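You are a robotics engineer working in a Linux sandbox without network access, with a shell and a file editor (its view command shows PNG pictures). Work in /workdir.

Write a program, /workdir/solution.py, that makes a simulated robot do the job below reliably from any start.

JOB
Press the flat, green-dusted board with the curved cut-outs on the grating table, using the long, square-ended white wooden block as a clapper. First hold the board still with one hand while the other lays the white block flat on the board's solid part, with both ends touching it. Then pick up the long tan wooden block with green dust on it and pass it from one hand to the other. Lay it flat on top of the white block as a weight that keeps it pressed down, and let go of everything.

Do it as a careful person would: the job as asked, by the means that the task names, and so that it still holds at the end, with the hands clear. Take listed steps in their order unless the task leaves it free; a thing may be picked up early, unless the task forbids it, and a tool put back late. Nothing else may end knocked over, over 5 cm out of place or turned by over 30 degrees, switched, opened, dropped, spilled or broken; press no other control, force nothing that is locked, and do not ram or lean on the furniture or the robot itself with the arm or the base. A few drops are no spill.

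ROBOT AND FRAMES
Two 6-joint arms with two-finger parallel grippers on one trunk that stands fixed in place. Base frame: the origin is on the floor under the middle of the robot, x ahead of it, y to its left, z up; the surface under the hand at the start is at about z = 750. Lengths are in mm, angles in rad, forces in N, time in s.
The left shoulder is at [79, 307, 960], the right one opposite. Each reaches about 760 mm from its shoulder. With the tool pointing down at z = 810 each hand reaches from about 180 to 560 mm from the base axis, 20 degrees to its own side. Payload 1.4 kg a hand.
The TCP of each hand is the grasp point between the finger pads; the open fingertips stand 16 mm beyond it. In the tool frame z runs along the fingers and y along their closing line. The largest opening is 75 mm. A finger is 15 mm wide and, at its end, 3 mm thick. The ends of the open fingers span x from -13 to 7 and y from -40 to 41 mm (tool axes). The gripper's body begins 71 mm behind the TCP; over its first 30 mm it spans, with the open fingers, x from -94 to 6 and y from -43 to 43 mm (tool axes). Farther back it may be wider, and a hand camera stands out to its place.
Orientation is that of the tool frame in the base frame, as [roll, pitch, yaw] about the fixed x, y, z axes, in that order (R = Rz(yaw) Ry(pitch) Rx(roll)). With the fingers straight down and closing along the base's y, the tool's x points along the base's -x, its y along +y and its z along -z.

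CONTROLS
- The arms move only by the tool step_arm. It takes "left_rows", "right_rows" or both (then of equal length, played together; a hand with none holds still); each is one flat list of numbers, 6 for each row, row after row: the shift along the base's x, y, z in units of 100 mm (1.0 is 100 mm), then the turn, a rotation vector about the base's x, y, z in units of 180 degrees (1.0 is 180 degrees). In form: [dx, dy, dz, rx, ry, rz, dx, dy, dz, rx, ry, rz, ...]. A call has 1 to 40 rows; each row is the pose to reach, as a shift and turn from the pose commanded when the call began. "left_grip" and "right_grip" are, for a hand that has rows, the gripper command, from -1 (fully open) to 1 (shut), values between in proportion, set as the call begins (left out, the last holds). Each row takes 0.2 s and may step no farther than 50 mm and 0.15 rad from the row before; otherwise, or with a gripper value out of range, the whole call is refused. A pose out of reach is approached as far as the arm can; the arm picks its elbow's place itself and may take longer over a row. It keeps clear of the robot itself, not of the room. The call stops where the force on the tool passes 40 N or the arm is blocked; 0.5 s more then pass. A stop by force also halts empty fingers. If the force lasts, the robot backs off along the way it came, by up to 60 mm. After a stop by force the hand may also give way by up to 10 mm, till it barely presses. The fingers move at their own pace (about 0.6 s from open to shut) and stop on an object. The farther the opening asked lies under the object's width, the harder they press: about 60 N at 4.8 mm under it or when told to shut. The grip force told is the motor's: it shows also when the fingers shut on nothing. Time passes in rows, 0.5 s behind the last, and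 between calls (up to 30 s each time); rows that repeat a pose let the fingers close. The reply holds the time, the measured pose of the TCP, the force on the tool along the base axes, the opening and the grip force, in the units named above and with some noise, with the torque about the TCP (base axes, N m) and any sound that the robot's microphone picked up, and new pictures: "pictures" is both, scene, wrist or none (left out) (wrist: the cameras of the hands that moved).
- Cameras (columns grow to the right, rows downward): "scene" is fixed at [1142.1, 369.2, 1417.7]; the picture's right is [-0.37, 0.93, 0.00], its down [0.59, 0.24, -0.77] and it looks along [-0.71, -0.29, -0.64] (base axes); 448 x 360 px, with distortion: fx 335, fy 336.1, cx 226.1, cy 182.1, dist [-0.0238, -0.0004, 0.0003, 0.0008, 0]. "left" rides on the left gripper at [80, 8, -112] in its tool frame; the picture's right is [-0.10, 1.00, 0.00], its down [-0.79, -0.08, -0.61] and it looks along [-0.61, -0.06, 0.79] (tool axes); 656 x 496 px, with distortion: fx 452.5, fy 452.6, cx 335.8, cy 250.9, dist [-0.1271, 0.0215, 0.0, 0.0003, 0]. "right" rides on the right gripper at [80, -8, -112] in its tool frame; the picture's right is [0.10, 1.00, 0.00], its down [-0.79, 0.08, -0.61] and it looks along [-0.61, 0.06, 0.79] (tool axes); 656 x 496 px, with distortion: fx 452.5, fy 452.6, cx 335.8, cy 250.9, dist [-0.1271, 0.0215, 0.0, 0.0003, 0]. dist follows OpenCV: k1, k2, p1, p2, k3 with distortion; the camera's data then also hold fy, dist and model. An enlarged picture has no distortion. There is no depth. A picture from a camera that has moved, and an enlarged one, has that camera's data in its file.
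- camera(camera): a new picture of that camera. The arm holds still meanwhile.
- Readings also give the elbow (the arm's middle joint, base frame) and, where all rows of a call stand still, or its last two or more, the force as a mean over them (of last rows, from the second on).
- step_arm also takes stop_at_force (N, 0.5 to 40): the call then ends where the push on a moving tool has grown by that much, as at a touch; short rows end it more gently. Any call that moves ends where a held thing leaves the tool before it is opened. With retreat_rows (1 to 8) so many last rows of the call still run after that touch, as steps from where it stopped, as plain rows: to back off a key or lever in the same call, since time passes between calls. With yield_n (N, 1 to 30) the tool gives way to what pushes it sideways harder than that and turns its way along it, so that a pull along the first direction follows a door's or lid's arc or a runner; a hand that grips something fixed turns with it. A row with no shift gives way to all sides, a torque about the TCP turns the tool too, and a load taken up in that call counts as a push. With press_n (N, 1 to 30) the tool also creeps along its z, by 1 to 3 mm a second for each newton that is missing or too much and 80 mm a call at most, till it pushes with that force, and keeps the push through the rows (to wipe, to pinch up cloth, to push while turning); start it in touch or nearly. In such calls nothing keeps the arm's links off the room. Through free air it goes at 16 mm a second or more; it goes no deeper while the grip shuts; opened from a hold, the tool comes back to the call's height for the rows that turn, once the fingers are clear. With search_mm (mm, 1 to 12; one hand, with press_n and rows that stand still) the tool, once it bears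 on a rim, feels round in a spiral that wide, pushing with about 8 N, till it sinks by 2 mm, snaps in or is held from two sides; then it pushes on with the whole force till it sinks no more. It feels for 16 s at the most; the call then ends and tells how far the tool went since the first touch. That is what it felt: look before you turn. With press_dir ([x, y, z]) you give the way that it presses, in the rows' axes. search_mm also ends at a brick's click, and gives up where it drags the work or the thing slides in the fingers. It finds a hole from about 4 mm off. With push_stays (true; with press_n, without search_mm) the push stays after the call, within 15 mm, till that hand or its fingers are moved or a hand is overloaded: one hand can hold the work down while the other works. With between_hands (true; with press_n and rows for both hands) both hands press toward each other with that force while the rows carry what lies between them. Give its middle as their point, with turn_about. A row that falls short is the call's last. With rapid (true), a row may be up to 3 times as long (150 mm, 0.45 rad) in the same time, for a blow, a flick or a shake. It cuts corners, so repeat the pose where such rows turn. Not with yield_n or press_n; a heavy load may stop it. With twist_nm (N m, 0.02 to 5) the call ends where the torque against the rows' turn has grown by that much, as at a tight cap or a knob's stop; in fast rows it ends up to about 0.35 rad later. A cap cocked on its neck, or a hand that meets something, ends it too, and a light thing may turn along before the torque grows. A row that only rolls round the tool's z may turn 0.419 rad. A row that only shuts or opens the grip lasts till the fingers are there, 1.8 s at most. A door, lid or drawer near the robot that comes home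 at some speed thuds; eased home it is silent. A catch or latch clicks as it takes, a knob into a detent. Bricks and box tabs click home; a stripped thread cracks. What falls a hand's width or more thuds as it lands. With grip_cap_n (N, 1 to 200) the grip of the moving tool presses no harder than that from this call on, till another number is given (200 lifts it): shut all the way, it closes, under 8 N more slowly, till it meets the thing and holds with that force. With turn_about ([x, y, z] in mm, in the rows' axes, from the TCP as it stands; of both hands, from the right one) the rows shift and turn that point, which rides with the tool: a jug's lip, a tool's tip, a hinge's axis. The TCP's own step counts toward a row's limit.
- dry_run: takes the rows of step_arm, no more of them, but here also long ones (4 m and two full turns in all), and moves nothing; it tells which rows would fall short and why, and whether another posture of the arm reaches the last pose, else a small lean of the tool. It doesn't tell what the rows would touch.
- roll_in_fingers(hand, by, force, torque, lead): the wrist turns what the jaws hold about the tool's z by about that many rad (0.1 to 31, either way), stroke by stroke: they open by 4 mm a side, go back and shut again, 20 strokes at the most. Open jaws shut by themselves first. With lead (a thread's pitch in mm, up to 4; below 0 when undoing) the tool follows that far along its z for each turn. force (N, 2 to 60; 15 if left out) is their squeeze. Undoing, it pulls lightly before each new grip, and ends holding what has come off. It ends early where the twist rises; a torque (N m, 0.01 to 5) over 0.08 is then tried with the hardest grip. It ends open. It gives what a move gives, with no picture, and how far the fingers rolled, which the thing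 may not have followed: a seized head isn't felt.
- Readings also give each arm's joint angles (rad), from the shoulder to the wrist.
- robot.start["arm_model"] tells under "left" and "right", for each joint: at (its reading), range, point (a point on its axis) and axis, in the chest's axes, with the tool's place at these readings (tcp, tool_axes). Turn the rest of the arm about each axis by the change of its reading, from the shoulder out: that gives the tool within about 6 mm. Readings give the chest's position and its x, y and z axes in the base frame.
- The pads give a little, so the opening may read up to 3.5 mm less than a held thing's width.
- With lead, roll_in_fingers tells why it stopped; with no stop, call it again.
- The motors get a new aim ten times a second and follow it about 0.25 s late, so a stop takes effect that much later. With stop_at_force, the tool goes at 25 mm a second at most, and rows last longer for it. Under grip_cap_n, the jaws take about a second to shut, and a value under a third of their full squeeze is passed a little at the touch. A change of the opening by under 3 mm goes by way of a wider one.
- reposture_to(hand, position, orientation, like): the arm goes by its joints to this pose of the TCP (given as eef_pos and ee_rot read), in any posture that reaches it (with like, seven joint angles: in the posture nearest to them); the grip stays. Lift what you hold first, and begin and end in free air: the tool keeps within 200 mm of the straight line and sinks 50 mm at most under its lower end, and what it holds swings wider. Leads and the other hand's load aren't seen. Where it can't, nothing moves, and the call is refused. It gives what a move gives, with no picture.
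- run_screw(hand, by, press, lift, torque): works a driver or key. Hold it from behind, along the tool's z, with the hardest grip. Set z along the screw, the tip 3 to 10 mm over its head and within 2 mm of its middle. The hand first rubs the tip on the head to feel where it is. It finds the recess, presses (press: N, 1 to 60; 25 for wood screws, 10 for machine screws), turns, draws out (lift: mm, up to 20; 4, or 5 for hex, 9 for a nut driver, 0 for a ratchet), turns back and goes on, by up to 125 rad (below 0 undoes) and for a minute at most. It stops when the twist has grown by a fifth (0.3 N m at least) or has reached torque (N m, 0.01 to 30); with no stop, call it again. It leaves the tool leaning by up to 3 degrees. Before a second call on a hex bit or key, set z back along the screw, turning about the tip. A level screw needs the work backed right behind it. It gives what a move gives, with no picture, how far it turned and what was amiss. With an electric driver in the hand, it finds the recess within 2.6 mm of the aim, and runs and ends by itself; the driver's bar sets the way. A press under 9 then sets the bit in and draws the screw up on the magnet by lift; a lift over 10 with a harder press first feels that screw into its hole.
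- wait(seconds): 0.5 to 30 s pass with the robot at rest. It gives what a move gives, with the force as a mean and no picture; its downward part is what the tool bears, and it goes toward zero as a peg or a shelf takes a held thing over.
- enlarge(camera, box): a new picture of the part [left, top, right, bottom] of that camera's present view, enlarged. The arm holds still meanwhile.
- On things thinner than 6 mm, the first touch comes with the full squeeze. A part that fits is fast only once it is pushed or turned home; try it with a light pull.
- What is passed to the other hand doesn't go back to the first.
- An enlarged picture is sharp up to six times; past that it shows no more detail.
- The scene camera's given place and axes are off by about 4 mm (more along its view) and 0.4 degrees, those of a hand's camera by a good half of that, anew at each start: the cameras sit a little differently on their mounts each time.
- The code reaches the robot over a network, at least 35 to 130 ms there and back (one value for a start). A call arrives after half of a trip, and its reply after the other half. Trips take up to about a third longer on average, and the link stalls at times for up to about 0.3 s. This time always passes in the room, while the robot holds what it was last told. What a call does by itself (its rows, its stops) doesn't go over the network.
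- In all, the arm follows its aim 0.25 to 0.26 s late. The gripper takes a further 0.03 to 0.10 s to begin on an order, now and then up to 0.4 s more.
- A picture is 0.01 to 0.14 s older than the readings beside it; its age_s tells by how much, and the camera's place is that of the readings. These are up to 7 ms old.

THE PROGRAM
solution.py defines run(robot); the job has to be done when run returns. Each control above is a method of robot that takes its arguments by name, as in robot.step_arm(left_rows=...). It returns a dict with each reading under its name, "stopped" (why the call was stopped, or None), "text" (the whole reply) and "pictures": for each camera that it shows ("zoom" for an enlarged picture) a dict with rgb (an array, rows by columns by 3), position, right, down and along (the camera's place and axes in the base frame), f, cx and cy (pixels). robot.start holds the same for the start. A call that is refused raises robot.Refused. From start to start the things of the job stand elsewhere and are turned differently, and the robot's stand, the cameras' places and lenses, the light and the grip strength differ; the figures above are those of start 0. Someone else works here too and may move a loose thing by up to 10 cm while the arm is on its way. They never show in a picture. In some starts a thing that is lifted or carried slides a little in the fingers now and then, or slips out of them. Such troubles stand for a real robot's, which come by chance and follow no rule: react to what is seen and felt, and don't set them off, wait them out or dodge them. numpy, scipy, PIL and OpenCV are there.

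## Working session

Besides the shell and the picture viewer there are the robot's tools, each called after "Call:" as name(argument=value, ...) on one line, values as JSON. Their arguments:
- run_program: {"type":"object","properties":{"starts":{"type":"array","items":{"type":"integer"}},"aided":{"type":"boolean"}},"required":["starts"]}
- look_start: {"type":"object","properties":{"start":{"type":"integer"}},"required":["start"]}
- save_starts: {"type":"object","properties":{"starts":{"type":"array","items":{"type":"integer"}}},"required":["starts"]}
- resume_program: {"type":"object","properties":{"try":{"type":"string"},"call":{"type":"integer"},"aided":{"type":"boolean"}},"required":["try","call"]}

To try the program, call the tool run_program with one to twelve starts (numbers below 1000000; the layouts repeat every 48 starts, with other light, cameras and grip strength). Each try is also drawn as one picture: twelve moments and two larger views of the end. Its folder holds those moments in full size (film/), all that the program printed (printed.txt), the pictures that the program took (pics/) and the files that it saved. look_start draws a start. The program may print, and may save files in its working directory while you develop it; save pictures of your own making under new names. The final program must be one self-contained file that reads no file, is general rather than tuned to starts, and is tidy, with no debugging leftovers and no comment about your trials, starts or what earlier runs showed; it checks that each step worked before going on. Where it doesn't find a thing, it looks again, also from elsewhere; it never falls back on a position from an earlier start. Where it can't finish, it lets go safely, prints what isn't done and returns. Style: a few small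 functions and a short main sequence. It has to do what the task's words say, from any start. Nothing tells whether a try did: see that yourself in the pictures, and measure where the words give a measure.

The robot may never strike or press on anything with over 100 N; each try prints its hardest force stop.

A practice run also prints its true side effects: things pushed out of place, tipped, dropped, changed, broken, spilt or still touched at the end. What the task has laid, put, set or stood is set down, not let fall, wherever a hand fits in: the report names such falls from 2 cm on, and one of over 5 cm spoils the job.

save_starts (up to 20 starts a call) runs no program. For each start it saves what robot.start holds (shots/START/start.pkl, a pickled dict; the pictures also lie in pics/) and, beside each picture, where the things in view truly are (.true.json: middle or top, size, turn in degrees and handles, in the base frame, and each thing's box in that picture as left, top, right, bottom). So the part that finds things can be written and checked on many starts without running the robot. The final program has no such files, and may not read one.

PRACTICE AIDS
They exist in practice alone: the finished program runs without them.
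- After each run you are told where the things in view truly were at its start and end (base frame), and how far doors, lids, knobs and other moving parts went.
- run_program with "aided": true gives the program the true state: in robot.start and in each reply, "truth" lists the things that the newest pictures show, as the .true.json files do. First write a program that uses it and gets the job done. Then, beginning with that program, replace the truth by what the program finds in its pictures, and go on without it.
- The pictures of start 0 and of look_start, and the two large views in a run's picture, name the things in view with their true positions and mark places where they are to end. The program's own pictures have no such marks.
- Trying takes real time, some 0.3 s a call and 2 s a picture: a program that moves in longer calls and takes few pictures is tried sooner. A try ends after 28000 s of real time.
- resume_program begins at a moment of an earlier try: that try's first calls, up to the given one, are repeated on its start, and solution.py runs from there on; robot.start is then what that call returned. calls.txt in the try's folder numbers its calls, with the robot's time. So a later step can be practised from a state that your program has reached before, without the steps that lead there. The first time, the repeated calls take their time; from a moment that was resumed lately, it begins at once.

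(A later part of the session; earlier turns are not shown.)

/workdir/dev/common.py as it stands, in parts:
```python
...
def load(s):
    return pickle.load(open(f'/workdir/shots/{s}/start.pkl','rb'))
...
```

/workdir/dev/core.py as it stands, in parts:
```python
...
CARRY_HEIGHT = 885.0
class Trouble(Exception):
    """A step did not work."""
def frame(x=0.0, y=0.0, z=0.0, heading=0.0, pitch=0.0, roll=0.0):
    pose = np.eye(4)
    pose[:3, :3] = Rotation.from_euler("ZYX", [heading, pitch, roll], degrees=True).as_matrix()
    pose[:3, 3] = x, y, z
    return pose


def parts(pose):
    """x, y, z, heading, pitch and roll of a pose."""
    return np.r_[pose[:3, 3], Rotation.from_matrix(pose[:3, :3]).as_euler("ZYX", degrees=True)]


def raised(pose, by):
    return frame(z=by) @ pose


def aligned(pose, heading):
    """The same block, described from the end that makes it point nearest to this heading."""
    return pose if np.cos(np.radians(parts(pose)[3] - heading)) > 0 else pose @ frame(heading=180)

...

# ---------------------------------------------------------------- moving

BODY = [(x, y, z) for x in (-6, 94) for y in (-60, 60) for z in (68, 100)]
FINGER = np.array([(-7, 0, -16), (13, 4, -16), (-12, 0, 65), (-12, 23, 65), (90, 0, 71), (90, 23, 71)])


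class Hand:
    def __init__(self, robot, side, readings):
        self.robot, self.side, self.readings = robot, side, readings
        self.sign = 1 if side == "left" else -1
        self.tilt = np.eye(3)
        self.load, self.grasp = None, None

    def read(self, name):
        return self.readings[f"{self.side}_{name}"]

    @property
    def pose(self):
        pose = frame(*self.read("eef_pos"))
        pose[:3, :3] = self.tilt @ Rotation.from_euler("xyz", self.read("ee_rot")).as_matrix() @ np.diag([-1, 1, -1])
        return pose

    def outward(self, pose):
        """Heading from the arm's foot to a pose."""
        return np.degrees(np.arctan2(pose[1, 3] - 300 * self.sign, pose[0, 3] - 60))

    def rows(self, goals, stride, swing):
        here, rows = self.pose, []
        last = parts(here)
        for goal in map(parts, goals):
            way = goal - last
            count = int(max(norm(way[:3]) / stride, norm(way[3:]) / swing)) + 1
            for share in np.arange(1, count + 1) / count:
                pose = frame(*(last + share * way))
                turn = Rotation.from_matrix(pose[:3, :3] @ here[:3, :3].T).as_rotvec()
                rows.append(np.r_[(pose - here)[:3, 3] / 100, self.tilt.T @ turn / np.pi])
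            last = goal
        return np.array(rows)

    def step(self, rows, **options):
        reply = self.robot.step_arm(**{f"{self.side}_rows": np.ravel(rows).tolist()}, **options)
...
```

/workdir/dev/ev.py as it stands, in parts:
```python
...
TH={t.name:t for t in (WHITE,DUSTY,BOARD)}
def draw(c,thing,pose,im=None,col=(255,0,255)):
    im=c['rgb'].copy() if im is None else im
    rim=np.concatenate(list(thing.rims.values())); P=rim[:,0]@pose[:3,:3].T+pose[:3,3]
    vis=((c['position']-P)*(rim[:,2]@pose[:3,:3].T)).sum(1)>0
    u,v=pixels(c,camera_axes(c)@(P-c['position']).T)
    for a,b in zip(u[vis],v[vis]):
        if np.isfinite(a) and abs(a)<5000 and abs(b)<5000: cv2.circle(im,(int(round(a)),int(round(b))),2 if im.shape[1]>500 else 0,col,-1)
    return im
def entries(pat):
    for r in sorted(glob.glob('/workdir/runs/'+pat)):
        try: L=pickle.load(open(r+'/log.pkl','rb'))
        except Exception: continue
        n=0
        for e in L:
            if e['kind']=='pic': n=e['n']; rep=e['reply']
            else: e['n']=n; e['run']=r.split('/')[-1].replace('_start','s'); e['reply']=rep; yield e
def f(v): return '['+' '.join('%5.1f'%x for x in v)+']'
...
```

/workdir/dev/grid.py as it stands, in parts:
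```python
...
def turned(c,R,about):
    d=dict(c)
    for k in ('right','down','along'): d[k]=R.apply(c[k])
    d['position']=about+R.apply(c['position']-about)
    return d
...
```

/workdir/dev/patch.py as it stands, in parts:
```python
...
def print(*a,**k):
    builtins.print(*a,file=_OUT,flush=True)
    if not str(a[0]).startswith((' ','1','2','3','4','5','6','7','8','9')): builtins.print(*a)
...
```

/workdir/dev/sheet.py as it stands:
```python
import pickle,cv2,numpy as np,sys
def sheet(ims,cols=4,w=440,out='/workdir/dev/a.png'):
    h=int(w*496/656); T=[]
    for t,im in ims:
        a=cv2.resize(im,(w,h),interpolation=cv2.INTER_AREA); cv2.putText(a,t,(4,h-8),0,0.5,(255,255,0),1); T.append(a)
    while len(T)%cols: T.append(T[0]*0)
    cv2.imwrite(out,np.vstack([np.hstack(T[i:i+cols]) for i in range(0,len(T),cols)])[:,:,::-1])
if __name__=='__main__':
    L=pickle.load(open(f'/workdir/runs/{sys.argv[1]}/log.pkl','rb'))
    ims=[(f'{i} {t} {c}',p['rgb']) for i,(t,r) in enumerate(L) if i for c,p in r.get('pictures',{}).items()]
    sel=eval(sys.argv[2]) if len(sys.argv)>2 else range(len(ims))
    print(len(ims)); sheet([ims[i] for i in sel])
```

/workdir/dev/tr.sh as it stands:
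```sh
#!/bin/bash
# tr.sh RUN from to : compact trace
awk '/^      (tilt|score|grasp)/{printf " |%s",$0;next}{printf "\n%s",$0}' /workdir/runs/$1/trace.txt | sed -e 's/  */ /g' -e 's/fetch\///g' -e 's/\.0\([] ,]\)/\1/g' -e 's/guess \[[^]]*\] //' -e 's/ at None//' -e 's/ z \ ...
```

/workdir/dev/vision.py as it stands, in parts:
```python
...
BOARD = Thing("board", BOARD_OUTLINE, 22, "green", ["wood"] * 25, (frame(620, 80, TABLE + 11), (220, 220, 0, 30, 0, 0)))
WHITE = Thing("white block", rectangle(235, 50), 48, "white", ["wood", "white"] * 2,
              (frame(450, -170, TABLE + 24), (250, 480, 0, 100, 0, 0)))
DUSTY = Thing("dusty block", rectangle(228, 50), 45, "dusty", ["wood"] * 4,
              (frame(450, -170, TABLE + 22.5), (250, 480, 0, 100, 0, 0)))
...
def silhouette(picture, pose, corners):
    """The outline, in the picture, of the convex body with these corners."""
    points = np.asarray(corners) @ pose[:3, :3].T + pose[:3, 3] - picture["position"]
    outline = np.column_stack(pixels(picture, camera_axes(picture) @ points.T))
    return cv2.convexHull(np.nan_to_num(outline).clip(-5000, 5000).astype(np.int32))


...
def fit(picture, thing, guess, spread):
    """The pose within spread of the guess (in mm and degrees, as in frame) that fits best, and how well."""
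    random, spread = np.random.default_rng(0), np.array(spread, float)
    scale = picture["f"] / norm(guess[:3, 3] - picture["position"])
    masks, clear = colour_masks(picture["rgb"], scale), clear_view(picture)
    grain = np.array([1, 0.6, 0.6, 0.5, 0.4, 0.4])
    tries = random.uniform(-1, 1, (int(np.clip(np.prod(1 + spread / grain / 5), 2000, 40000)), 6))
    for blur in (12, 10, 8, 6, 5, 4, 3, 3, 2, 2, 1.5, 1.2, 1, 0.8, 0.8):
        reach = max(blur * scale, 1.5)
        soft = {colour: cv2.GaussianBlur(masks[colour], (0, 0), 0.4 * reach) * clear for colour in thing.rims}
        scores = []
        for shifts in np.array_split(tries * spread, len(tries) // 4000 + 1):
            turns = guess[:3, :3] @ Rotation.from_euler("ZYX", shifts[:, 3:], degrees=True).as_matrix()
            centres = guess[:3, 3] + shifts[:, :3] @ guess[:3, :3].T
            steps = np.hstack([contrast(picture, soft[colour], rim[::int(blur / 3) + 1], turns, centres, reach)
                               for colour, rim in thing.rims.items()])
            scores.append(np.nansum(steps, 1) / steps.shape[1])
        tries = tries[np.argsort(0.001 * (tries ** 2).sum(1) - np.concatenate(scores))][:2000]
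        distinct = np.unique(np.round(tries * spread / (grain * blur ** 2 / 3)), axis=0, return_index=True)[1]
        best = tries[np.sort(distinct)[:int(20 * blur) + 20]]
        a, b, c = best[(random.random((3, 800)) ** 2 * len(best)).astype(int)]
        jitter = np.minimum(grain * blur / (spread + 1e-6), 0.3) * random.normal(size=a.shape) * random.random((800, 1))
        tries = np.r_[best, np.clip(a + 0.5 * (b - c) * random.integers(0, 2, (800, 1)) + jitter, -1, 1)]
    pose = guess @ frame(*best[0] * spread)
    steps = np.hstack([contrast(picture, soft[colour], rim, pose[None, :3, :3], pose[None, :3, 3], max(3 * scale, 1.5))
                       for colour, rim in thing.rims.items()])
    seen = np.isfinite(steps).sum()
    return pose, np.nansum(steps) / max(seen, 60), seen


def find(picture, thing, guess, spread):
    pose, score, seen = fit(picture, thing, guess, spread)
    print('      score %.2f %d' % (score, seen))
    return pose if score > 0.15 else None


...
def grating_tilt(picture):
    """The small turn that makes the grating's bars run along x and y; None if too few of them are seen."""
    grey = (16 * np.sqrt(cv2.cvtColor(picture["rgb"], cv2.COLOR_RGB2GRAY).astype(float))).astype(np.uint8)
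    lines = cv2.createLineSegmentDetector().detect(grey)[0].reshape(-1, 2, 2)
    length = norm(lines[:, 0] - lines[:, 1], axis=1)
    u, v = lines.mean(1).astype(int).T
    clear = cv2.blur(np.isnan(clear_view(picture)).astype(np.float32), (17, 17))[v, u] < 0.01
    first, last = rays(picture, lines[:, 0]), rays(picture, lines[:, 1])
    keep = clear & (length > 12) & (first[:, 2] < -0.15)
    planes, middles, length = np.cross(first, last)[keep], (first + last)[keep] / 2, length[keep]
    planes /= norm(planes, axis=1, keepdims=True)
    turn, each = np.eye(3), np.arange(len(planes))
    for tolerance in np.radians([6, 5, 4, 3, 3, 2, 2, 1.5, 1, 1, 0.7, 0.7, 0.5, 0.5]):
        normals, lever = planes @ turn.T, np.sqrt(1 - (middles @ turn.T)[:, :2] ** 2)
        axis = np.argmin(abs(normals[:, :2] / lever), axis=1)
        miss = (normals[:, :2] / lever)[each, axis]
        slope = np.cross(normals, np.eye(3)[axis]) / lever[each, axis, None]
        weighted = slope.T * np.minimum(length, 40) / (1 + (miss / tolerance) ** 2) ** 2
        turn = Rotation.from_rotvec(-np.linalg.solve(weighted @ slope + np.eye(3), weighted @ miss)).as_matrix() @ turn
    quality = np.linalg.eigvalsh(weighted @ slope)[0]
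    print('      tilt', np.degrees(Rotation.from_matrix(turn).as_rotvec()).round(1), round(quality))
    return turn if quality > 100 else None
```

```bash
cd /workdir/dev && ls /workdir/runs; ./tr.sh 010_start7 0 999 230; ls /workdir/runs/010_start7
```

```text
004_start0
005_start12
005_start2
005_start24
005_start26
005_start3
005_start44
006_start0
007_start0
008_start3
009_start1
009_start19
009_start4
010_start13
010_start4
010_start5
010_start7
011_start5
 | score 0.43 348
 find locate board got [616.9 116.2 761 0.3 0 0] 2.1s true [622, 107, 761] yaw 180 tilt 0
 2 4.2 park/move R p[317.7 -379.8 990.1] F[0.3 1.5 0.2] w74.8 0 
 3 6.4 move L p[454.4 249.8 927.2] F[-6 1.4 -2.4] w74.9 0 | tilt [-2.2 -5.2 1.7] 146 | score 0.59 258
 find board got [626.2 113.9 764.3 -0.6 0 0] 1.4s true [622, 107, 761] yaw 180 tilt 0
 5 9.8 park/move L p[325.2 376.6 988.2] F[-1.2 -1.4 -0.2] w74.9 0 | score 0.48 380
 find locate white got [491 -167.3 774 -3.7 0 0] 2.4s true [491, -173, 774] yaw 176 tilt 0
 dry left hand would fall short: row 4, 5 (row 4: the arm can't take that pose from this posture; short by 93 mm and 0.07 rad; no clear posture reaches the last po
 dry left hand would fall short: row 3, 4, 5, 6, 7 (row 3: joint 4 at its end (1 is at the shoulder); short by 35 mm and 0.175 rad; no clear posture reaches the la
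 dry left hand would fall short: row 4, 5 (row 4: joint 4 at its end (1 is at the shoulder); short by 126 mm and 0.087 rad; no clear posture reaches the last pose 
 dry left hand would fall short: row 3, 4, 5, 6, 7 (row 3: joint 4 at its end (1 is at the shoulder); short by 25 mm and 0.122 rad; no clear posture reaches the la
white right [ 443. -164. 778. -4. -28. 0.]
 12 13.2 pick/release/fingers R p[317.8 -379.9 990.3] F[-1.4 0.9 -0.6] w74.8 0 
 13 15.4 pick/move R p[441.7 -164.6 929.8] F[-8.5 -4 -2.1] w74.8 0 | tilt [-2.2 0.9 -2. ] 818 | score 0.90 124
 find pick white got [498.8 -171.3 774.6 -3.8 0 0] 2.3s true [491, -173, 774] yaw 176 tilt 0
 15 18.9 pick/move R p[454.1 -167.8 833.4] F[6.5 3.6 -0.6] w74.8 0 | tilt [-1.6 1.3 -2.4] 1192 | score 0.43 187
 find pick white got [518.3 -157.5 786.6 -1.7 0 0] 1.4s true [550, -159, 774] yaw 176 tilt 0
 17 21.2 pick/settle/move R p[470.9 -156.3 840.6] F[-5.9 -3.5 0.4] w74.8 0 
 18 21.9 pick/settle/move R p[469.3 -157.2 835.3] F[-5.4 -2.2 0.2] w74.8 0 
 19 23.1 pick/settle/move R p[474.6 -154.3 794.6] F[0.3 0 3.5] w74.8 0 
 20 23.9 pick/settle/move R p[467.4 -157.8 786.8] F[-4 -2.6 1.8] w74.8 0 
 21 24.6 pick/settle/move R p[468.8 -155.7 789.4] F[-4.2 -1.9 0.1] w74.8 0 
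 22 26.1 pick/take/fingers R p[469.5 -154.6 789.8] F[-1 0.3 1.1] w49.7 55 | tilt [-1.7 1.2 -2.4] 365 | score 0.57 220
 find pick/take/chk white got [538.1 -161.4 783.9 -0.5 1.6 0.1] 1.3s true [554, -162, 774] yaw 178 tilt 0 | grasp [-68.8 6.3 4. -0.9 -29.5 -0.3]
 24 29.2 pick/carry/move R p[434.8 -154.1 876.7] F[3.1 1 -5.3] w49.7 55 | tilt [-2. 1.2 -2.2] 735 | score 0.92 220
 find pick/chk white got [521.4 -158.9 859.9 -2.6 3.1 -1.3] 1.0s true [517, -163, 855] yaw 177 tilt 4 | grasp [-87.5 0.5 12.2 0.6 -27.7 0. ]
 26 33.7 pass_over/carry/move R p[379 -180.3 910.2] F[-4.3 0.8 -4.1] w49.7 54 | tilt [-2.3 2.7 -1.5] 422 | score 0.45 220
 find pass_over/chk white got [378.1 -93.8 900 89.2 -1.1 3.4] 1.3s true [376, -101, 897] yaw -90 tilt 4 | grasp [-86.2 -1.4 12.1 0.8 -28.3 0.2]
 28 35.8 pass_over/carry/move R p[372.9 -176.3 894] F[6.9 0.3 -2.7] w49.7 55 
 29 36.6 pass_over/release/fingers L p[324.5 376.9 988.1] F[1.8 0 0.4] w74.9 0 
 30 39.9 pass_over/move L p[371.1 22.1 960.9] F[-3.8 2.8 -1.4] w74.9 0 | tilt [-3.4 -3.3 1.2] 594 | score 0.75 199
 find pass_over white got [376.1 -91.8 874.1 -89.4 0.3 -0.8] 1.9s true [370, -99, 879] yaw -90 tilt 1
 32 43.1 pass_over/move L p[376.3 -22.7 918.3] F[-3.9 3.8 -0.5] w74.9 0 | tilt [-4.2 -2.9 0.9] 470 | score 0.67 190
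 find pass_over white got [376 -91.8 872.8 -89.4 -0.2 -1] 1.3s true [370, -99, 879] yaw -90 tilt 1
offset 46
 35 45.8 pass_over/settle/move L p[375.4 -44.8 874.9] F[-1.1 1.8 1.1] w74.9 0 
 36 47.3 pass_over/take/fingers L p[374.8 -44.5 874.8] F[-3.6 3.7 1.2] w49.7 55 | tilt [-3.8 -2.6 0.7] 247 | score 0.68 197
 find pass_over/take/chk white got [376.8 -90.3 872.7 -89.7 0.3 -0.5] 1.5s true [371, -99, 879] yaw -90 tilt 1 | grasp [-45.9 -1.8 1.8 0.7 -29.7 -1.4]
 38 49.9 pass_over/release/fingers R p[373.7 -173.1 895.9] F[3.8 1.2 -1.8] w74.6 0 
 39 51.4 pass_over/move R p[375.2 -229.5 959.2] F[-4.7 1.3 -3.9] w74.6 0 
 40 55 pass_over/park/move R p[320.9 -377.7 995.7] F[-5.9 2.3 -2.8] w74.6 0 | tilt [-3.3 -2.8 1.1] 300 | score 0.73 198
 find pass_over/chk white got [375.7 -85.5 860.9 -89.1 3.2 -1.4] 1.1s true [369, -94, 867] yaw -90 tilt 4 | grasp [-45.7 -2.2 2. 0.7 -30.4 -1.2]
 42 59.2 carry/move L p[486.7 307.4 917.7] F[-5.9 0 -3.1] w50.1 54 
 43 60.4 hold_board/fingers R p[320.6 -377.8 995.8] F[-2.7 0.7 -1.4] w0.1 40 
 44 63.4 hold_board/move R p[419.4 8.9 942.6] F[-6.7 -6.5 -2.8] w0.1 39 | tilt [-3.2 0.3 -2.2] 266 | score 0.58 244
 find hold_board board got [623 117.8 766.5 -1 0 0] 2.9s true [622, 107, 761] yaw 180 tilt 0
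 46 67.6 hold_board/move R p[410.4 17.6 830.3] F[1.9 1.3 1.2] w0.1 40 
 47 68.6 hold_board/settle/move R p[411.8 18.9 812.6] F[0.7 0.6 2.4] w0.1 40 
 48 69.3 hold_board/settle/move R p[410.5 17.3 805.2] F[-0.3 0.1 1.9] w0.1 40 
 49 71.9 hold_board R p[414.1 20.1 794.3] F[-1.6 -1 8.7] w0.1 40 | tilt [-2.5 -4.2 0.2] 56 | score 0.92 199
 find chk white got [533.3 303.1 905 -7.3 13.1 -0.1] 1.1s true [530, 303, 912] yaw -7 tilt 13 | grasp [-48. -1.2 2.2 0.7 -30.5 -0.7] | score 0.58 78
 find board got [617.1 112.8 768.9 -1 0 0] 0.7s true [622, 107, 761] yaw 180 tilt 0
 51 75.4 set_down/carry/move L p[508.7 243.6 845.6] F[1.2 0.7 -0.7] w50.1 54 | tilt [-2.3 -4.6 0.7] 47 | score 0.72 199
 find set_down/chk white got [556 239.3 842.2 -6.7 1.1 0.1] 0.8s true [552, 238, 853] yaw -7 tilt 2 | grasp [-47.6 -1.2 2.4 0.5 -30.7 -0.6]
 53 77.3 set_down/carry/move L p[509.8 243.1 815] F[0.1 -0.1 -0.8] w50.1 54 | tilt [-2.2 -4.6 0.6] 42 | score 0.71 199
 find set_down/chk white got [557.1 239.1 812.5 -6.2 0.1 0.6] 0.6s true [553, 237, 824] yaw -7 tilt 2 | grasp [-47.4 -1.2 2.4 0.8 -30.7 -1.3]
 55 78.8 set_down/settle/move L p[508.4 242.9 810.1] F[-3 0 -0.6] w50.1 54 
 56 79.5 set_down/settle/move L p[511.3 241.4 811.7] F[-4.9 1.3 -2.6] w50.1 55 
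 57 81.9 set_down L p[507.2 241.2 789] F[-1 0.4 0.7] w50.1 54 | tilt [-2.6 -3.7 -0.1] 17
 59 82.9 set_down/release/fingers L p[516 241 792.1] F[0.6 -0.2 -0.9] w74.7 0 
 60 84.7 set_down/move L p[517.5 240.6 866.5] F[-3.4 0.9 -2.6] w74.7 0 
 61 86.1 inspect/move L p[472 248.3 937.5] F[-10.1 1.2 -2.9] w74.7 0 | tilt [-2.6 -5.1 1.2] 127 | score 0.50 253
 find inspect board got [625.9 114.7 765.2 -1 0 0] 0.6s true [622, 107, 761] yaw 180 tilt 0 | score 0.95 138
 find inspect white got [555.4 237.7 795.3 -7.2 0 0] 0.6s true [550, 236, 796] yaw -8 tilt 0
 63 91.3 park/move R p[309.7 -385.7 958.5] F[-4.3 2 -2.8] w0.1 40 
 64 93.4 park/move L p[322.3 378.2 987] F[4.2 0.6 1.4] w74.7 0 | score 0.42 376
 find locate dusty got [365.9 -269.8 772.5 11.5 0 0] 1.1s true [362, -278, 772] yaw 12 tilt 0
dusty right [ 319. -279. 776. 11. -28. 0.]
 67 95.7 pick/release/fingers R p[310.1 -386.1 958.6] F[-1.5 0.9 -0.5] w74.7 0 
 68 97 pick/move R p[321.5 -280.5 928] F[-1.1 -1.2 -0.2] w74.7 0 | tilt [-1.2 1.6 -2.3] 709 | score 0.74 118
 find pick dusty got [367.2 -277 775.2 11.5 0 0] 1.1s true [362, -278, 772] yaw 12 tilt 0
 70 99.3 pick/move R p[323.1 -287.5 839.5] F[-0.1 1.9 3] w74.7 0 | tilt [-0.3 2. -2.3] 1554 | score 0.76 138
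 find pick dusty got [368.8 -277.8 776.7 11.5 0 0] 0.7s true [362, -278, 772] yaw 12 tilt 0
 72 100.8 pick/settle/move R p[318.8 -286.8 825.5] F[-1.4 -1.6 0.9] w74.7 0 
 73 101.5 pick/settle/move R p[318.2 -287.1 823.2] F[-2.3 0 -0.2] w74.7 0 
 74 102.3 pick/settle/move R p[321.2 -287.1 824.8] F[-2.7 0 -1] w74.7 0 
 75 103.5 pick/settle/move R p[327.6 -286.6 785.7] F[-0.2 0.2 2.6] w74.7 0 
 76 104.2 pick/settle/move R p[321.3 -286.9 779.9] F[-0.5 0.6 1.6] w74.7 0 
 77 105.7 pick/take/fingers R p[321.2 -287.1 779.7] F[-1.9 1.2 1.4] w49.9 55 | tilt [-0.3 2. -2.2] 994 | score 0.68 198
 find pick/take/chk dusty got [365.9 -278.4 776.9 11.6 -0.3 0.1] 0.6s true [362, -278, 773] yaw 12 tilt 0 | grasp [-45.6 0.5 3.1 0.2 -27.9 0.1]
 79 108.1 pick/carry/move R p[309.8 -287.3 885.9] F[-1.2 1.1 -6.4] w49.9 55 | tilt [-0.5 2. -2.4] 605 | score 0.67 198
 find pick/chk dusty got [354.4 -278.6 880.4 11.3 3.2 0.5] 0.6s true [349, -279, 876] yaw 12 tilt 4 | grasp [-45.6 0.2 3. 0.2 -27.9 0.2]
 81 111.7 pass_over/carry/move R p[378.1 -143.1 892.5] F[-5.3 -1.1 -3.7] w49.9 55 | tilt [-2.9 2. -2. ] 242 | score 0.62 198
 find pass_over/chk dusty got [376.5 -97.9 887.7 90 1.4 0.3] 0.6s true [377, -108, 885] yaw 90 tilt 1 | grasp [-45.3 -1.6 3.7 0.1 -28.2 0.2]
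 83 113.2 pass_over/carry/move R p[374 -134.6 887.8] F[5.2 0.1 -1.4] w49.9 55 
 84 113.9 pass_over/release/fingers L p[321.9 379.1 986.9] F[1.2 -0.4 -0.3] w74.7 0 
 85 117.4 pass_over/move L p[370 24.1 959.4] F[0.3 0.6 -0.5] w74.7 0 | tilt [-3.2 -3.3 1.2] 903 | score 0.68 201
 find pass_over dusty got [379.6 -95.2 871.1 -89.4 -0.6 -0.8] 1.0s true [373, -100, 880] yaw 90 tilt 1
 87 119.3 pass_over/move L p[378.3 -23 912] F[-0.6 1.5 -0.4] w74.7 0 | tilt [-3.5 -2.9 1. ] 938 | score 0.69 195
 find pass_over dusty got [379.1 -93.3 871.2 -89.6 -0.6 -0.3] 0.6s true [373, -100, 880] yaw 90 tilt 1
offset 46
 90 121.2 pass_over/settle/move L p[382.5 -44.7 889.7] F[-4.8 9.7 5.8] w74.7 1 
 91 122.2 pass_over/settle/move L p[381.9 -49.9 883.4] F[-4.4 9.1 5.7] w74.7 0 
 92 122.9 pass_over/settle/move L p[380.8 -51.9 879.5] F[-0.9 7.2 8.9] w74.9 0 
 93 124.4 pass_over/take/fingers L p[378.8 -54.1 878.1] F[-1.1 5.4 8.8] w49.8 55 | tilt [-3.7 -2.6 0.9] 373 | score 0.47 195
 find pass_over/take/chk dusty got [382.8 -113.6 859.9 -91 -5.2 0.9] 0.6s true [374, -129, 866] yaw 89 tilt 6 | grasp [-57.5 -4.7 23.5 0.6 -26.8 -1. ]
 95 126 pass_over/release/fingers R p[374.4 -161.3 876.1] F[1.1 -7 -6.6] w74.2 0 
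 96 126.7 pass_over/move R p[373.9 -165.3 877.5] F[4.8 -0.8 -11.1] w74.3 0 ['right hand out of reach, approached as far as the arm can: row 1 (row 1: the arm would meet the other arm; short by 3 mm and 0 rad)']
 97 127.5 pass_over/park/move R p[373.9 -165.3 877.5] F[0.3 -3.3 -11.2] w74.3 0 ['right hand out of reach, approached as far as the arm can: row 1 (row 1: the arm would meet the other arm; short by 22 mm and 0 rad)'] | tilt [-3.9 
 find pass_over/chk dusty got [378 -124.2 856.5 -89.7 -6.7 -0.7] 0.6s true [371, -132, 866] yaw 90 tilt 6 | grasp [-64.4 -2.2 28.8 -0.2 -25.8 -0.1]
 99 131.1 carry/move L p[424 137 914.1] F[-2.9 0.3 -4.2] w49.7 55 | tilt [-3.7 -4.3 1.1] 82 | score 0.68 198
 find chk dusty got [480.9 130.5 869.1 -7.7 13.9 -0.1] 0.6s true [476, 123, 874] yaw 173 tilt 14 | grasp [-66.4 -1.2 29.9 0.6 -23.7 -0. ] | score 0.65 269
 find white got [551.9 241.8 789.9 -7.9 0 0] 0.6s true [550, 235, 796] yaw -8 tilt 0
101 134.3 set_down/carry/move L p[486 243.8 910] F[-0.6 -0.6 -3.1] w49.7 55 | tilt [-2.4 -4.8 0.9] 149 | score 0.71 198
 find set_down/chk dusty got [552 238.3 880.5 -6.5 -0.2 2.5] 0.6s true [547, 235, 887] yaw 173 tilt 3 | grasp [-66.1 -0.7 29.8 1. -23.6 -1. ]
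103 135.9 set_down/carry/move L p[489.2 245.2 895.2] F[-3.5 -0.9 -0.8] w49.7 55 | tilt [-2.6 -4.4 0.4] 82 | score 0.71 198
 find set_down/chk dusty got [555.4 237.9 867.6 -7.2 -1.5 0.5] 0.6s true [551, 235, 875] yaw 172 tilt 0 | grasp [-65.8 -0.8 29.4 1.1 -23.8 -1.5]
105 137.3 set_down/settle/move L p[486.2 246.2 877.8] F[-7 0 -3.3] w49.7 55 
106 138.2 set_down/settle/move L p[490 245.3 880.6] F[0.4 -0.4 -3] w49.7 55 
107 139 set_down/settle/move L p[490.9 245.7 881.3] F[4.2 -1.4 -2.6] w49.7 54 
108 141.4 set_down L p[490.8 245.8 862.4] F[5.5 -1.5 2.4] w49.7 55 | tilt [-2.8 -4.1 -0.2] 71
110 142.4 set_down/release/fingers L p[492.4 245.2 860.9] F[4.4 -1.6 -0.3] w74.5 0 
111 144.2 set_down/move L p[492.9 245.6 936.2] F[-1.6 0.1 -2.2] w74.5 0 
112 145.3 inspect/move L p[465.6 250.2 980.3] F[-9.5 2.1 -3.9] w74.5 0 | tilt [-3. -5. 1.1] 89 | score 0.43 260
 find inspect board got [626.1 111.9 762.4 -1.5 0 0] 0.6s true [622, 107, 761] yaw 180 tilt 0 | score 0.68 157
 find inspect dusty got [553.6 235.7 844.4 -7.4 0 0] 0.7s true [552, 235, 842] yaw 172 tilt 0
114 148.6 park/move L p[324.5 379.3 987.9] F[5.7 -0.1 1.3] w74.5 0 
calls.txt
film
film.png
log.pkl
pics
printed.txt
solution.py
trace.txt
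```

View /workdir/start0/pics/000_scene.png

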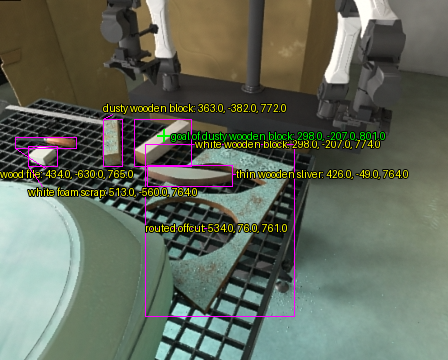

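```bash
cd /workdir/dev && sed -n 50,62p /workdir/runs/010_start7/calls.txt | cut -c1-200; cat > /workdir/solution.py <<'E'
import numpy as np
def show(robot, r, tag):
    t=robot.camera(camera='left')
    w=[x for x in t['truth'] if x['name'].startswith('white wooden')]
    extra=[x for x in r['text'].split('\n') if not x.startswith(('time_s','left_','right_','chest','stops so far','left joints','right joints'))]
    print(tag, r['time_s'], r['left_eef_pos'], np.round(np.degrees(r['left_ee_rot']),1), r['left_wrist_force'], 'after', t['left_eef_pos'], t['left_wrist_force'], [(x['centre'],x['yaw'],x['tilt'],x['foot_top_z']) for x in w], extra)
def run(robot):
    show(robot, robot.start, 'start')
    for i in range(4):
        r=robot.step_arm(left_rows=[0]*48, press_n=4, press_dir=[0,0,-1]); show(robot,r,'press')
    r=robot.step_arm(left_rows=[0]*6, left_grip=-1); show(robot,r,'open')
    r=robot.step_arm(left_rows=[0,0,.15,0,0,0, 0,0,.3,0,0,0, 0,0,.45,0,0,0]); show(robot,r,'up')
E
```

```text
50 71.9 s camera
51 75.4 s step_arm
52 75.5 s camera
53 77.3 s step_arm
54 77.3 s camera
55 78.8 s step_arm
56 79.5 s step_arm
57 81.9 s step_arm
58 81.9 s camera
59 82.9 s step_arm
60 84.7 s step_arm
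61 86.1 s step_arm
62 86.2 s camera
```

Call:
resume_program(try="010_start7", call=56, aided=true)

```text
start 7: the program crashed; ended at 79 s after 1 calls; force stops 0; side effects: mdf offcut is still touched; white block is still touched; picture: runs/012_start7/film.png
truly, at the start (base frame, mm): routed offcut middle [622.0, 107.0, 761.0], turned 180.0 degrees; white wooden block middle [491.0, -173.0, 774.0], turned 176.0 degrees; dusty wooden block middle [362.0, -278.0, 772.0], turned 12.0 degrees; thin wooden sliver middle [491.0, 40.0, 764.0], turned 180.0 degrees; wood file middle [542.0, -598.0, 765.0], turned -81.0 degrees
truly, at the end (base frame, mm): routed offcut middle [622.0, 107.0, 761.0], turned 180.0 degrees; white wooden block middle [553.0, 235.0, 824.0], turned -7.0 degrees; dusty wooden block middle [362.0, -278.0, 772.0], turned 12.0 degrees; thin wooden sliver middle [491.0, 40.0, 764.0], turned 180.0 degrees
Traceback (most recent call last):
  File "solution.py", line 8, in run
    show(robot, robot.start, 'start')
    ~~~~^^^^^^^^^^^^^^^^^^^^^^^^^^^^^
  File "solution.py", line 6, in show
    print(tag, r['time_s'], r['left_eef_pos'], np.round(np.degrees(r['left_ee_rot']),1), r['left_wrist_force'], 'after', t['left_eef_pos'], t['left_wrist_force'], [(x['centre'],x['yaw'],x['tilt'],x['foot_top_z']) for x in w], extra)
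                                                                                                                         ~^^^^^^^^^^^^^^^^
KeyError: 'left_eef_pos'
```

```bash
cd /workdir && sed -i "s/ 'after', t\['left_eef_pos'\], t\['left_wrist_force'\],/ list(t) if tag=='start' else '',/" solution.py
```

```text
(no output)
```

Call:
resume_program(try="010_start7", call=56, aided=true)

```text
start 7: the program ran to its end; ended at 91 s after 13 calls; force stops 0; side effects: mdf offcut is still touched; picture: runs/013_start7/film.png
truly, at the start (base frame, mm): routed offcut middle [622.0, 107.0, 761.0], turned 180.0 degrees; white wooden block middle [491.0, -173.0, 774.0], turned 176.0 degrees; dusty wooden block middle [362.0, -278.0, 772.0], turned 12.0 degrees; thin wooden sliver middle [491.0, 40.0, 764.0], turned 180.0 degrees; wood file middle [542.0, -598.0, 765.0], turned -81.0 degrees
truly, at the end (base frame, mm): routed offcut middle [622.0, 107.0, 761.0], turned 180.0 degrees; white wooden block middle [562.0, 234.0, 796.0], turned -7.0 degrees; dusty wooden block middle [362.0, -278.0, 772.0], turned 12.0 degrees; thin wooden sliver middle [491.0, 40.0, 764.0], turned 180.0 degrees
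start 79.3 [510.7, 241.3, 812.0] [177.9  27.3 171.5] [-3.5, 0.5, -1.5] ['stopped', 'text', 'taken', 'truth', 'pictures'] [([553.0, 235.0, 824.0], -7.0, 1, [798.0, 850.0])] []
press 81.5 [515.6, 240.4, 793.3] [177.9  28.2 171.5] [0.0, 0.8, -1.0]  [([558.0, 234.0, 807.0], -7.0, 2, [779.0, 834.0])] []
press 83.8 [517.0, 240.4, 783.9] [177.9  28.4 171.5] [0.0, -0.1, 3.0]  [([559.0, 234.0, 796.0], -7.0, 1, [772.0, 821.0])] []
press 86.0 [518.6, 240.1, 783.6] [178.   28.9 171.5] [-1.2, 0.1, 4.4]  [([561.0, 234.0, 796.0], -7.0, 1, [772.0, 821.0])] []
press 88.2 [519.4, 239.6, 783.7] [178.   29.1 171.5] [-1.1, 0.6, 5.4]  [([562.0, 233.0, 796.0], -7.0, 1, [772.0, 820.0])] []
open 90.0 [519.1, 240.0, 783.7] [178.   29.  171.5] [-0.1, 1.3, 0.0]  [([562.0, 234.0, 796.0], -7.0, 0, [772.0, 820.0])] []
up 91.2 [526.9, 238.7, 818.4] [178.1  30.8 171.5] [0.8, 0.5, -3.2]  [([562.0, 234.0, 796.0], -7.0, 0, [772.0, 820.0])] []
```

```bash
cd /workdir/dev && sed -i 's/max(seen, 60), seen/max(seen, 100), seen/; s/quality > 100/quality > 40/' vision.py && cat > t2.py <<'E'
from ev import *
ims=[]
for e in entries('010*'):
    if not (e['tag'].endswith('pick') or e['tag'].startswith('inspect')) or e['thing']=='board': continue
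    th=TH[e['thing']]; t=e['truth']; t0=time.time()
    p1,s1,n1=fit(e['picture'],th,e['guess'],(110,110,35,40,0,0)); t1=time.time()
    p2,s2,n2=fit(e['picture'],th,p1,(15,10,15,4,20,10))
    er=lambda P:f(np.r_[parts(P)[:3]-t['centre'],(parts(P)[3]-t['yaw']+90)%180-90])
    print(e['run'],e['n'],th.name[:5],er(p1),'%.2f %d %.1fs'%(s1,n1,t1-t0),'|',er(p2),f(parts(p2)[4:]),'%.2f %d'%(s2,n2))
E
python3 t2.py
```

```text
010s13 10 white [ -0.6  -1.5  -5.1   0.1] 0.96 112 2.4s | [  0.1  -7.0 -10.9   0.3] [ -0.9   5.3] 0.52 220
010s13 12 white [ 13.4  16.5   3.2  -1.0] 0.40 328 2.2s | [ 11.8  14.4   0.9  -1.0] [  0.2   3.8] 0.39 330
010s4 14 white [  5.4   5.6   0.7   0.3] 0.96 121 2.6s | [  8.7   4.4  -4.0   0.2] [ -1.7  -5.8] 0.53 234
010s4 16 white [ 28.5  10.7   1.8   0.2] 0.92 126 2.6s | [ 29.6  10.9   1.1   0.2] [ -0.2   0.7] 0.93 126
010s5 20 white [ -1.7  10.4   4.8   0.3] 0.94 134 2.4s | [  7.4  12.3  -3.2   0.1] [ -0.8  -4.1] 0.52 269
010s5 22 white [ -2.1  11.0   0.6   0.4] 0.93 192 2.6s | [ -1.6   8.8   1.2   0.2] [ -0.5  -7.5] 0.54 344
010s7 14 white [  7.7   1.7   0.7   0.2] 0.90 123 2.1s | [ 20.0   1.9  11.9   1.5] [ 10.6   7.6] 0.46 273
010s7 16 white [  2.6   3.9   4.3  -0.3] 0.52 377 2.5s | [  3.0   4.0   4.3  -0.3] [ -0.3  -0.7] 0.54 378
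010s7 62 white [  5.2   1.7  -0.6   0.7] 0.95 138 2.3s | [  3.5   3.8  -1.2   0.9] [ -1.1   5.8] 0.52 265
010s7 69 dusty [  5.1   1.1   3.3  -0.6] 0.74 118 2.6s | [ 13.4   1.0   6.8  -0.9] [  5.5  -6.0] 0.40 245
010s7 71 dusty [  6.8   0.2   4.8  -0.5] 0.76 138 2.4s | [  9.7  -2.1   7.9  -0.8] [  0.2 -10.0] 0.40 270
010s7 113 dusty [  1.6   0.7   2.3   0.6] 0.69 159 1.9s | [  9.0  -0.7   2.2   0.4] [  3.0  -0.9] 0.56 193
```

```bash
cd /workdir/dev && cat > t2.py <<'E'
from ev import *
ims=[]
for e in entries('010*'):
    if not (e['tag'].endswith('pick') or e['tag'].startswith('inspect')) or e['thing']=='board': continue
    th=TH[e['thing']]; t=e['truth']; t0=time.time()
    p1,s1,n1=fit(e['picture'],th,e['guess'],(110,110,30,40,0,0)); t1=time.time()
    p2,s2,n2=fit(e['picture'],th,p1,(15,10,15,4,20,0))
    er=lambda P:f(np.r_[parts(P)[:3]-t['centre'],(parts(P)[3]-t['yaw']+90)%180-90])
    print(e['run'],e['n'],th.name[:5],er(p1),'%.2f %d %.1fs'%(s1,n1,t1-t0),'|',er(p2),f(parts(p2)[4:]),'%.2f %d'%(s2,n2), t['centre'], e['reply'].get('taken'))
    if th is WHITE and e['n']<30: ims.append(('%s %d'%(e['run'],e['n']),draw(e['picture'],th,p1)))
sheet(ims,4,420)
E
python3 t2.py
```

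```text
010s13 10 white [ -0.6  -1.3  -4.8   0.0] 0.96 112 1.4s | [ -0.6  -1.9  -4.4   0.1] [  0.5   0.0] 0.96 113 [367.0, -23.0, 774.0] 
010s13 12 white [ 13.3  16.2   3.1  -1.0] 0.40 328 1.5s | [ 13.4  16.6   1.3  -0.9] [  0.9   0.0] 0.42 329 [325.0, -68.0, 774.0] 
010s4 14 white [  5.2   5.6   0.9   0.3] 0.96 121 1.5s | [  5.3   5.6   0.3   0.3] [ -0.4   0.0] 0.96 121 [385.0, -240.0, 774.0] 
010s4 16 white [ 28.7  10.7   1.8   0.2] 0.92 126 1.5s | [ 27.4  10.7   1.5   0.2] [ -0.4   0.0] 0.92 125 [349.0, -246.0, 774.0] 
010s5 20 white [ -1.9  10.3   4.9   0.2] 0.94 134 1.3s | [  1.8  11.1   3.8   0.3] [  0.6   0.0] 0.94 137 [306.0, -133.0, 774.0] 
010s5 22 white [ -2.1  11.0   0.6   0.4] 0.93 192 1.3s | [ -2.0  11.1   0.9   0.4] [ -0.3   0.0] 0.93 193 [306.0, -133.0, 774.0] 
010s7 14 white [  7.7   1.7   0.7   0.2] 0.90 123 1.3s | [ 20.6  -0.4  11.8   1.5] [ 11.2   0.0] 0.87 142 [491.0, -173.0, 774.0] 
010s7 16 white [  2.7   3.8   4.2  -0.2] 0.53 378 1.4s | [  2.8   3.8   4.8  -0.3] [ -0.4   0.0] 0.53 378 [550.0, -159.0, 774.0] 
010s7 62 white [  5.3   1.7  -0.6   0.8] 0.95 138 1.3s | [  1.2   2.3  -0.2   0.9] [ -1.3   0.0] 0.95 136 [550.0, 236.0, 796.0] 
010s7 69 dusty [  5.1   1.0   3.4  -0.6] 0.74 118 1.3s | [ 12.1   2.7   5.6  -0.7] [  4.7  -0.0] 0.75 126 [362.0, -278.0, 772.0] 
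010s7 71 dusty [  6.7   0.2   4.8  -0.5] 0.76 138 1.4s | [  9.4   0.8   5.2  -0.5] [  0.8   0.0] 0.77 141 [362.0, -278.0, 772.0] 
010s7 113 dusty [  1.4   0.7   2.1   0.6] 0.69 157 1.3s | [  0.7   0.8   3.1   0.6] [  0.6  -0.0] 0.69 159 [552.0, 235.0, 842.0] 
```

View /workdir/dev/a.png

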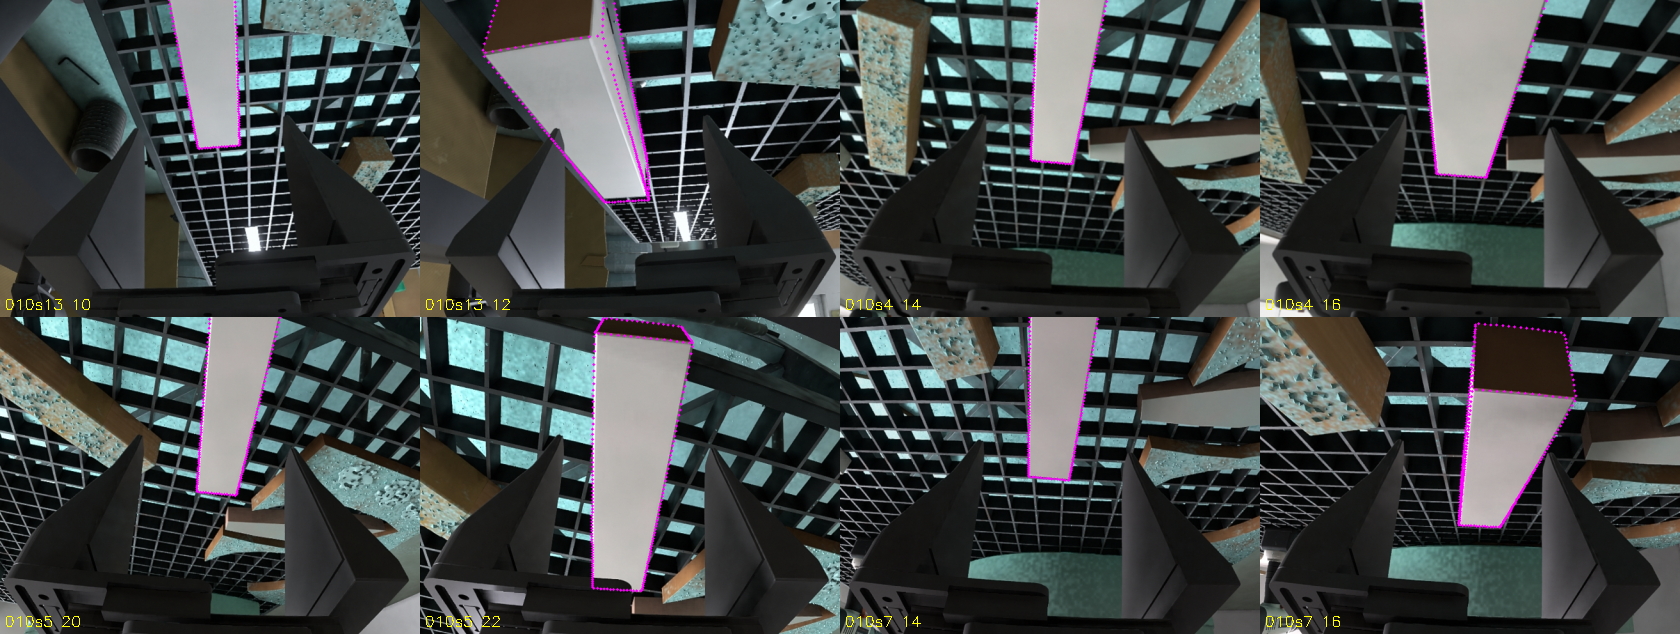

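```bash
cd /workdir/dev && cp core.py core_old.py && python3 - <<'E'
s=open('core.py').read()
head=s[:s.index('# ---------------------------------------------------------------- moving')]
head=head.replace('''def aligned(pose, heading):''','''def apart(one, other):
    return norm((one - other)[:3, 3])


def aligned(pose, heading):''')
body='''# ---------------------------------------------------------------- moving

BODY = [(x, y, z) for x in (-6, 94) for y in (-60, 60) for z in (68, 100)]
FINGER = np.array([(-7, 0, -16), (13, 4, -16), (-12, 0, 65), (-12, 23, 65), (90, 0, 71), (90, 23, 71)])


class Hand:
    def __init__(self, robot, side, readings):
        self.robot, self.side, self.readings = robot, side, readings
        self.sign = 1 if side == "left" else -1
        self.tilt = np.eye(3)
        self.load, self.grasp, self.has_held = None, None, set()

    def read(self, name):
        return self.readings[f"{self.side}_{name}"]

    @property
    def pose(self):
        pose = frame(*self.read("eef_pos"))
        pose[:3, :3] = self.tilt @ Rotation.from_euler("xyz", self.read("ee_rot")).as_matrix() @ np.diag([-1, 1, -1])
        return pose

    def outward(self, pose):
        """Heading from the arm's foot to a pose."""
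        return np.degrees(np.arctan2(pose[1, 3] - 300 * self.sign, pose[0, 3] - 60))

    def rows(self, goals, stride, swing):
        here, rows = self.pose, []
        last = parts(here)
        for goal in map(parts, goals):
            way = goal - last
            count = int(max(norm(way[:3]) / stride, norm(way[3:]) / swing)) + 1
            for share in np.arange(1, count + 1) / count:
                pose = frame(*(last + share * way))
                turn = Rotation.from_matrix(pose[:3, :3] @ here[:3, :3].T).as_rotvec()
                rows.append(np.r_[(pose - here)[:3, 3] / 100, self.tilt.T @ turn / np.pi])
            last = goal
        return np.array(rows)

    def step(self, rows, **options):
        reply = self.robot.step_arm(**{f"{self.side}_rows": np.ravel(rows).tolist()}, **options)
        self.readings.update(reply)
        if self.load and not (38 < self.read("grip_width") < 57 and self.read("gripper_force") > 10):
            block, self.load = self.load, None
            raise Trouble(f"the {block.name} is not in the {self.side} hand")
        return reply["stopped"]

    def reaches(self, *goals):
        rows = self.rows(goals, 150, 30)
        return "every row is in reach" in self.robot.dry_run(**{f"{self.side}_rows": rows.ravel().tolist()})["text"]

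    def move(self, *goals, stride=35):
        rows = self.rows(goals, stride, 7)
        stopped = self.step(rows[:40])
        if stopped:
            raise Trouble(f"the {self.side} hand was stopped: {stopped}")
        if len(rows) > 40:
            self.move(goals[-1], stride=stride)

    def settle(self, goal):
        """Go gently to a pose near by, and take out what the soft joints leave over."""
        for _ in range(4):
            self.step(self.rows([goal], 10, 4)[:40], stop_at_force=14)
            off = parts(inv(goal) @ self.pose)
            if norm(off[:3]) < 3 and norm(off[3:]) < 1.5:
                return
        if norm(off[:3]) > 10:
            raise Trouble(f"the {self.side} hand does not get to its place")

    def bear_down(self, force, **options):
        """Creep down until the fingertips or their load rest on something."""
        for _ in range(10):
            height = self.pose[2, 3]
            self.step(np.zeros((10, 6)), press_n=force, press_dir=[0, 0, -1], **options)
            if height - self.pose[2, 3] < 2.5:
                return
        raise Trouble(f"the {self.side} hand meets nothing below it")

    def fingers(self, command):
        self.step(np.zeros(6), **{f"{self.side}_grip": command})

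    def release(self):
        self.load = None
        self.fingers(-1)

    def look(self):
        """A picture from this hand; the grating in it shows how the hand is truly turned."""
        picture = dict(self.robot.camera(camera=self.side)["pictures"][self.side])
        pose, half = self.pose, self.read("grip_width") / 2
        pose[:3, :3] = self.tilt.T @ pose[:3, :3]
        picture["hidden"] = [silhouette(picture, pose, BODY)]
        picture["hidden"] += [silhouette(picture, pose, (FINGER + (0, half, 0)) * (1, s, 1)) for s in (1, -1)]
        if self.load:
            picture["hidden"].append(silhouette(picture, pose @ self.grasp, self.load.corners * 1.05))
        tilt = grating_tilt(picture)
        if tilt is not None:
            self.tilt = tilt
        for axis in ("right", "down", "along"):
            picture[axis] = self.tilt @ picture[axis]
        picture["position"] = pose[:3, 3] + self.tilt @ (picture["position"] - pose[:3, 3])
        return picture

    def take(self, block, pose):
        """Shut the fingers on a block, which they centre and square up."""
        along, _, up, _, pitch, _ = parts(inv(self.pose) @ pose)
        self.load, self.grasp = block, frame(along, 0, up, pitch=pitch)
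        self.fingers(1)
        self.has_held.add(block)
        self.check_load()

    def check_load(self):
        """Look how the held block sits in the fingers now; returns the picture."""
        picture = self.look()
        along, _, up, _, pitch, _ = parts(self.grasp)
        guess = self.pose @ frame(along, 0, up, pitch=pitch)
        seen = find(dict(picture, hidden=picture["hidden"][:1]), self.load, guess, (35, 5, 25, 2, 25, 2), 0.2)
        if seen is not None:
            self.grasp = inv(self.pose) @ seen
        print('      grasp', parts(inv(self.grasp)).round(1))
        return picture

    def carry(self, place, stride=25):
        self.move(place @ inv(self.grasp), stride=stride)

    def lift(self):
        x, y, _, heading, *_ = parts(self.pose @ self.grasp)
        self.carry(frame(x, y, CARRY_HEIGHT + 10, heading), stride=20)

    def park(self):
        """Draw the empty hand back along its fingers, then up and aside."""
        back = self.pose @ frame(z=np.clip(950 - self.pose[2, 3], 0, 70))
        self.move(back, raised(back, max(900 - back[2, 3], 0)), stride=20)
        self.move(frame(320, 380 * self.sign, 990))


# ---------------------------------------------------------------- the job

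STRIP = frame(-72, 123, (BOARD.height + WHITE.height) / 2, -6)
ON_TOP = frame(z=(WHITE.height + DUSTY.height) / 2)
HOLD_SPOT = frame(-205, -100, BOARD.height / 2)
HANDOVER = frame(370, -90, CARRY_HEIGHT, 90)
LOOKOUTS = [(300, 330, 1000, 0, -15), (330, 120, 1000, -20, -15), (480, 250, 980, 0, -25)]
NEARBY = (110, 110, 30, 40, 0, 0)


def grip_on(lean, offset):
    """The hand's pose on a block: behind the middle and leaning back, which leaves room for the other hand."""
    return frame(-offset, 0, 4, pitch=-lean)


def overview(pose):
    """A hand pose from which the camera sees a place and its surroundings."""
    x, y, z, heading, *_ = parts(pose)
    return frame(x, y, z + 150, heading, -15)


def sight(hand, thing, guess):
    """A thing's pose as the hand's camera shows it now, at or near where it is expected."""
    thing.last_seen = find(hand.look(), thing, guess, NEARBY, 0.28)
    if thing.last_seen is None:
        raise Trouble(f"the {thing.name} is not where it was expected")
    return thing.last_seen


def confirm(hand, thing, pose, within=15):
    seen = sight(hand, thing, pose)
    if apart(seen, pose) > within:
        raise Trouble(f"the {thing.name} has moved")
    return seen


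def locate(left, right, thing):
    """Where a thing probably is: where it was last seen, else by the scene camera and the lookouts in turn."""
    if thing.last_seen is not None:
        return thing.last_seen
    thing.searches += 1
    pictures = [left.robot.camera(camera="scene")["pictures"]["scene"]] if thing.searches % 2 else []
    for hand in (hand for hand in (left, right) if not pictures and not hand.load):
        ...
    score, pose = max((fit(picture, thing, *thing.area) for picture in pictures), key=lambda found: found[0])
    if score < 0.15:
        raise Trouble(f"the {thing.name} was not found")
    return pose
'''
open('core_draft.py','w').write(head+body)
E
echo ok
```

```text
ok
```

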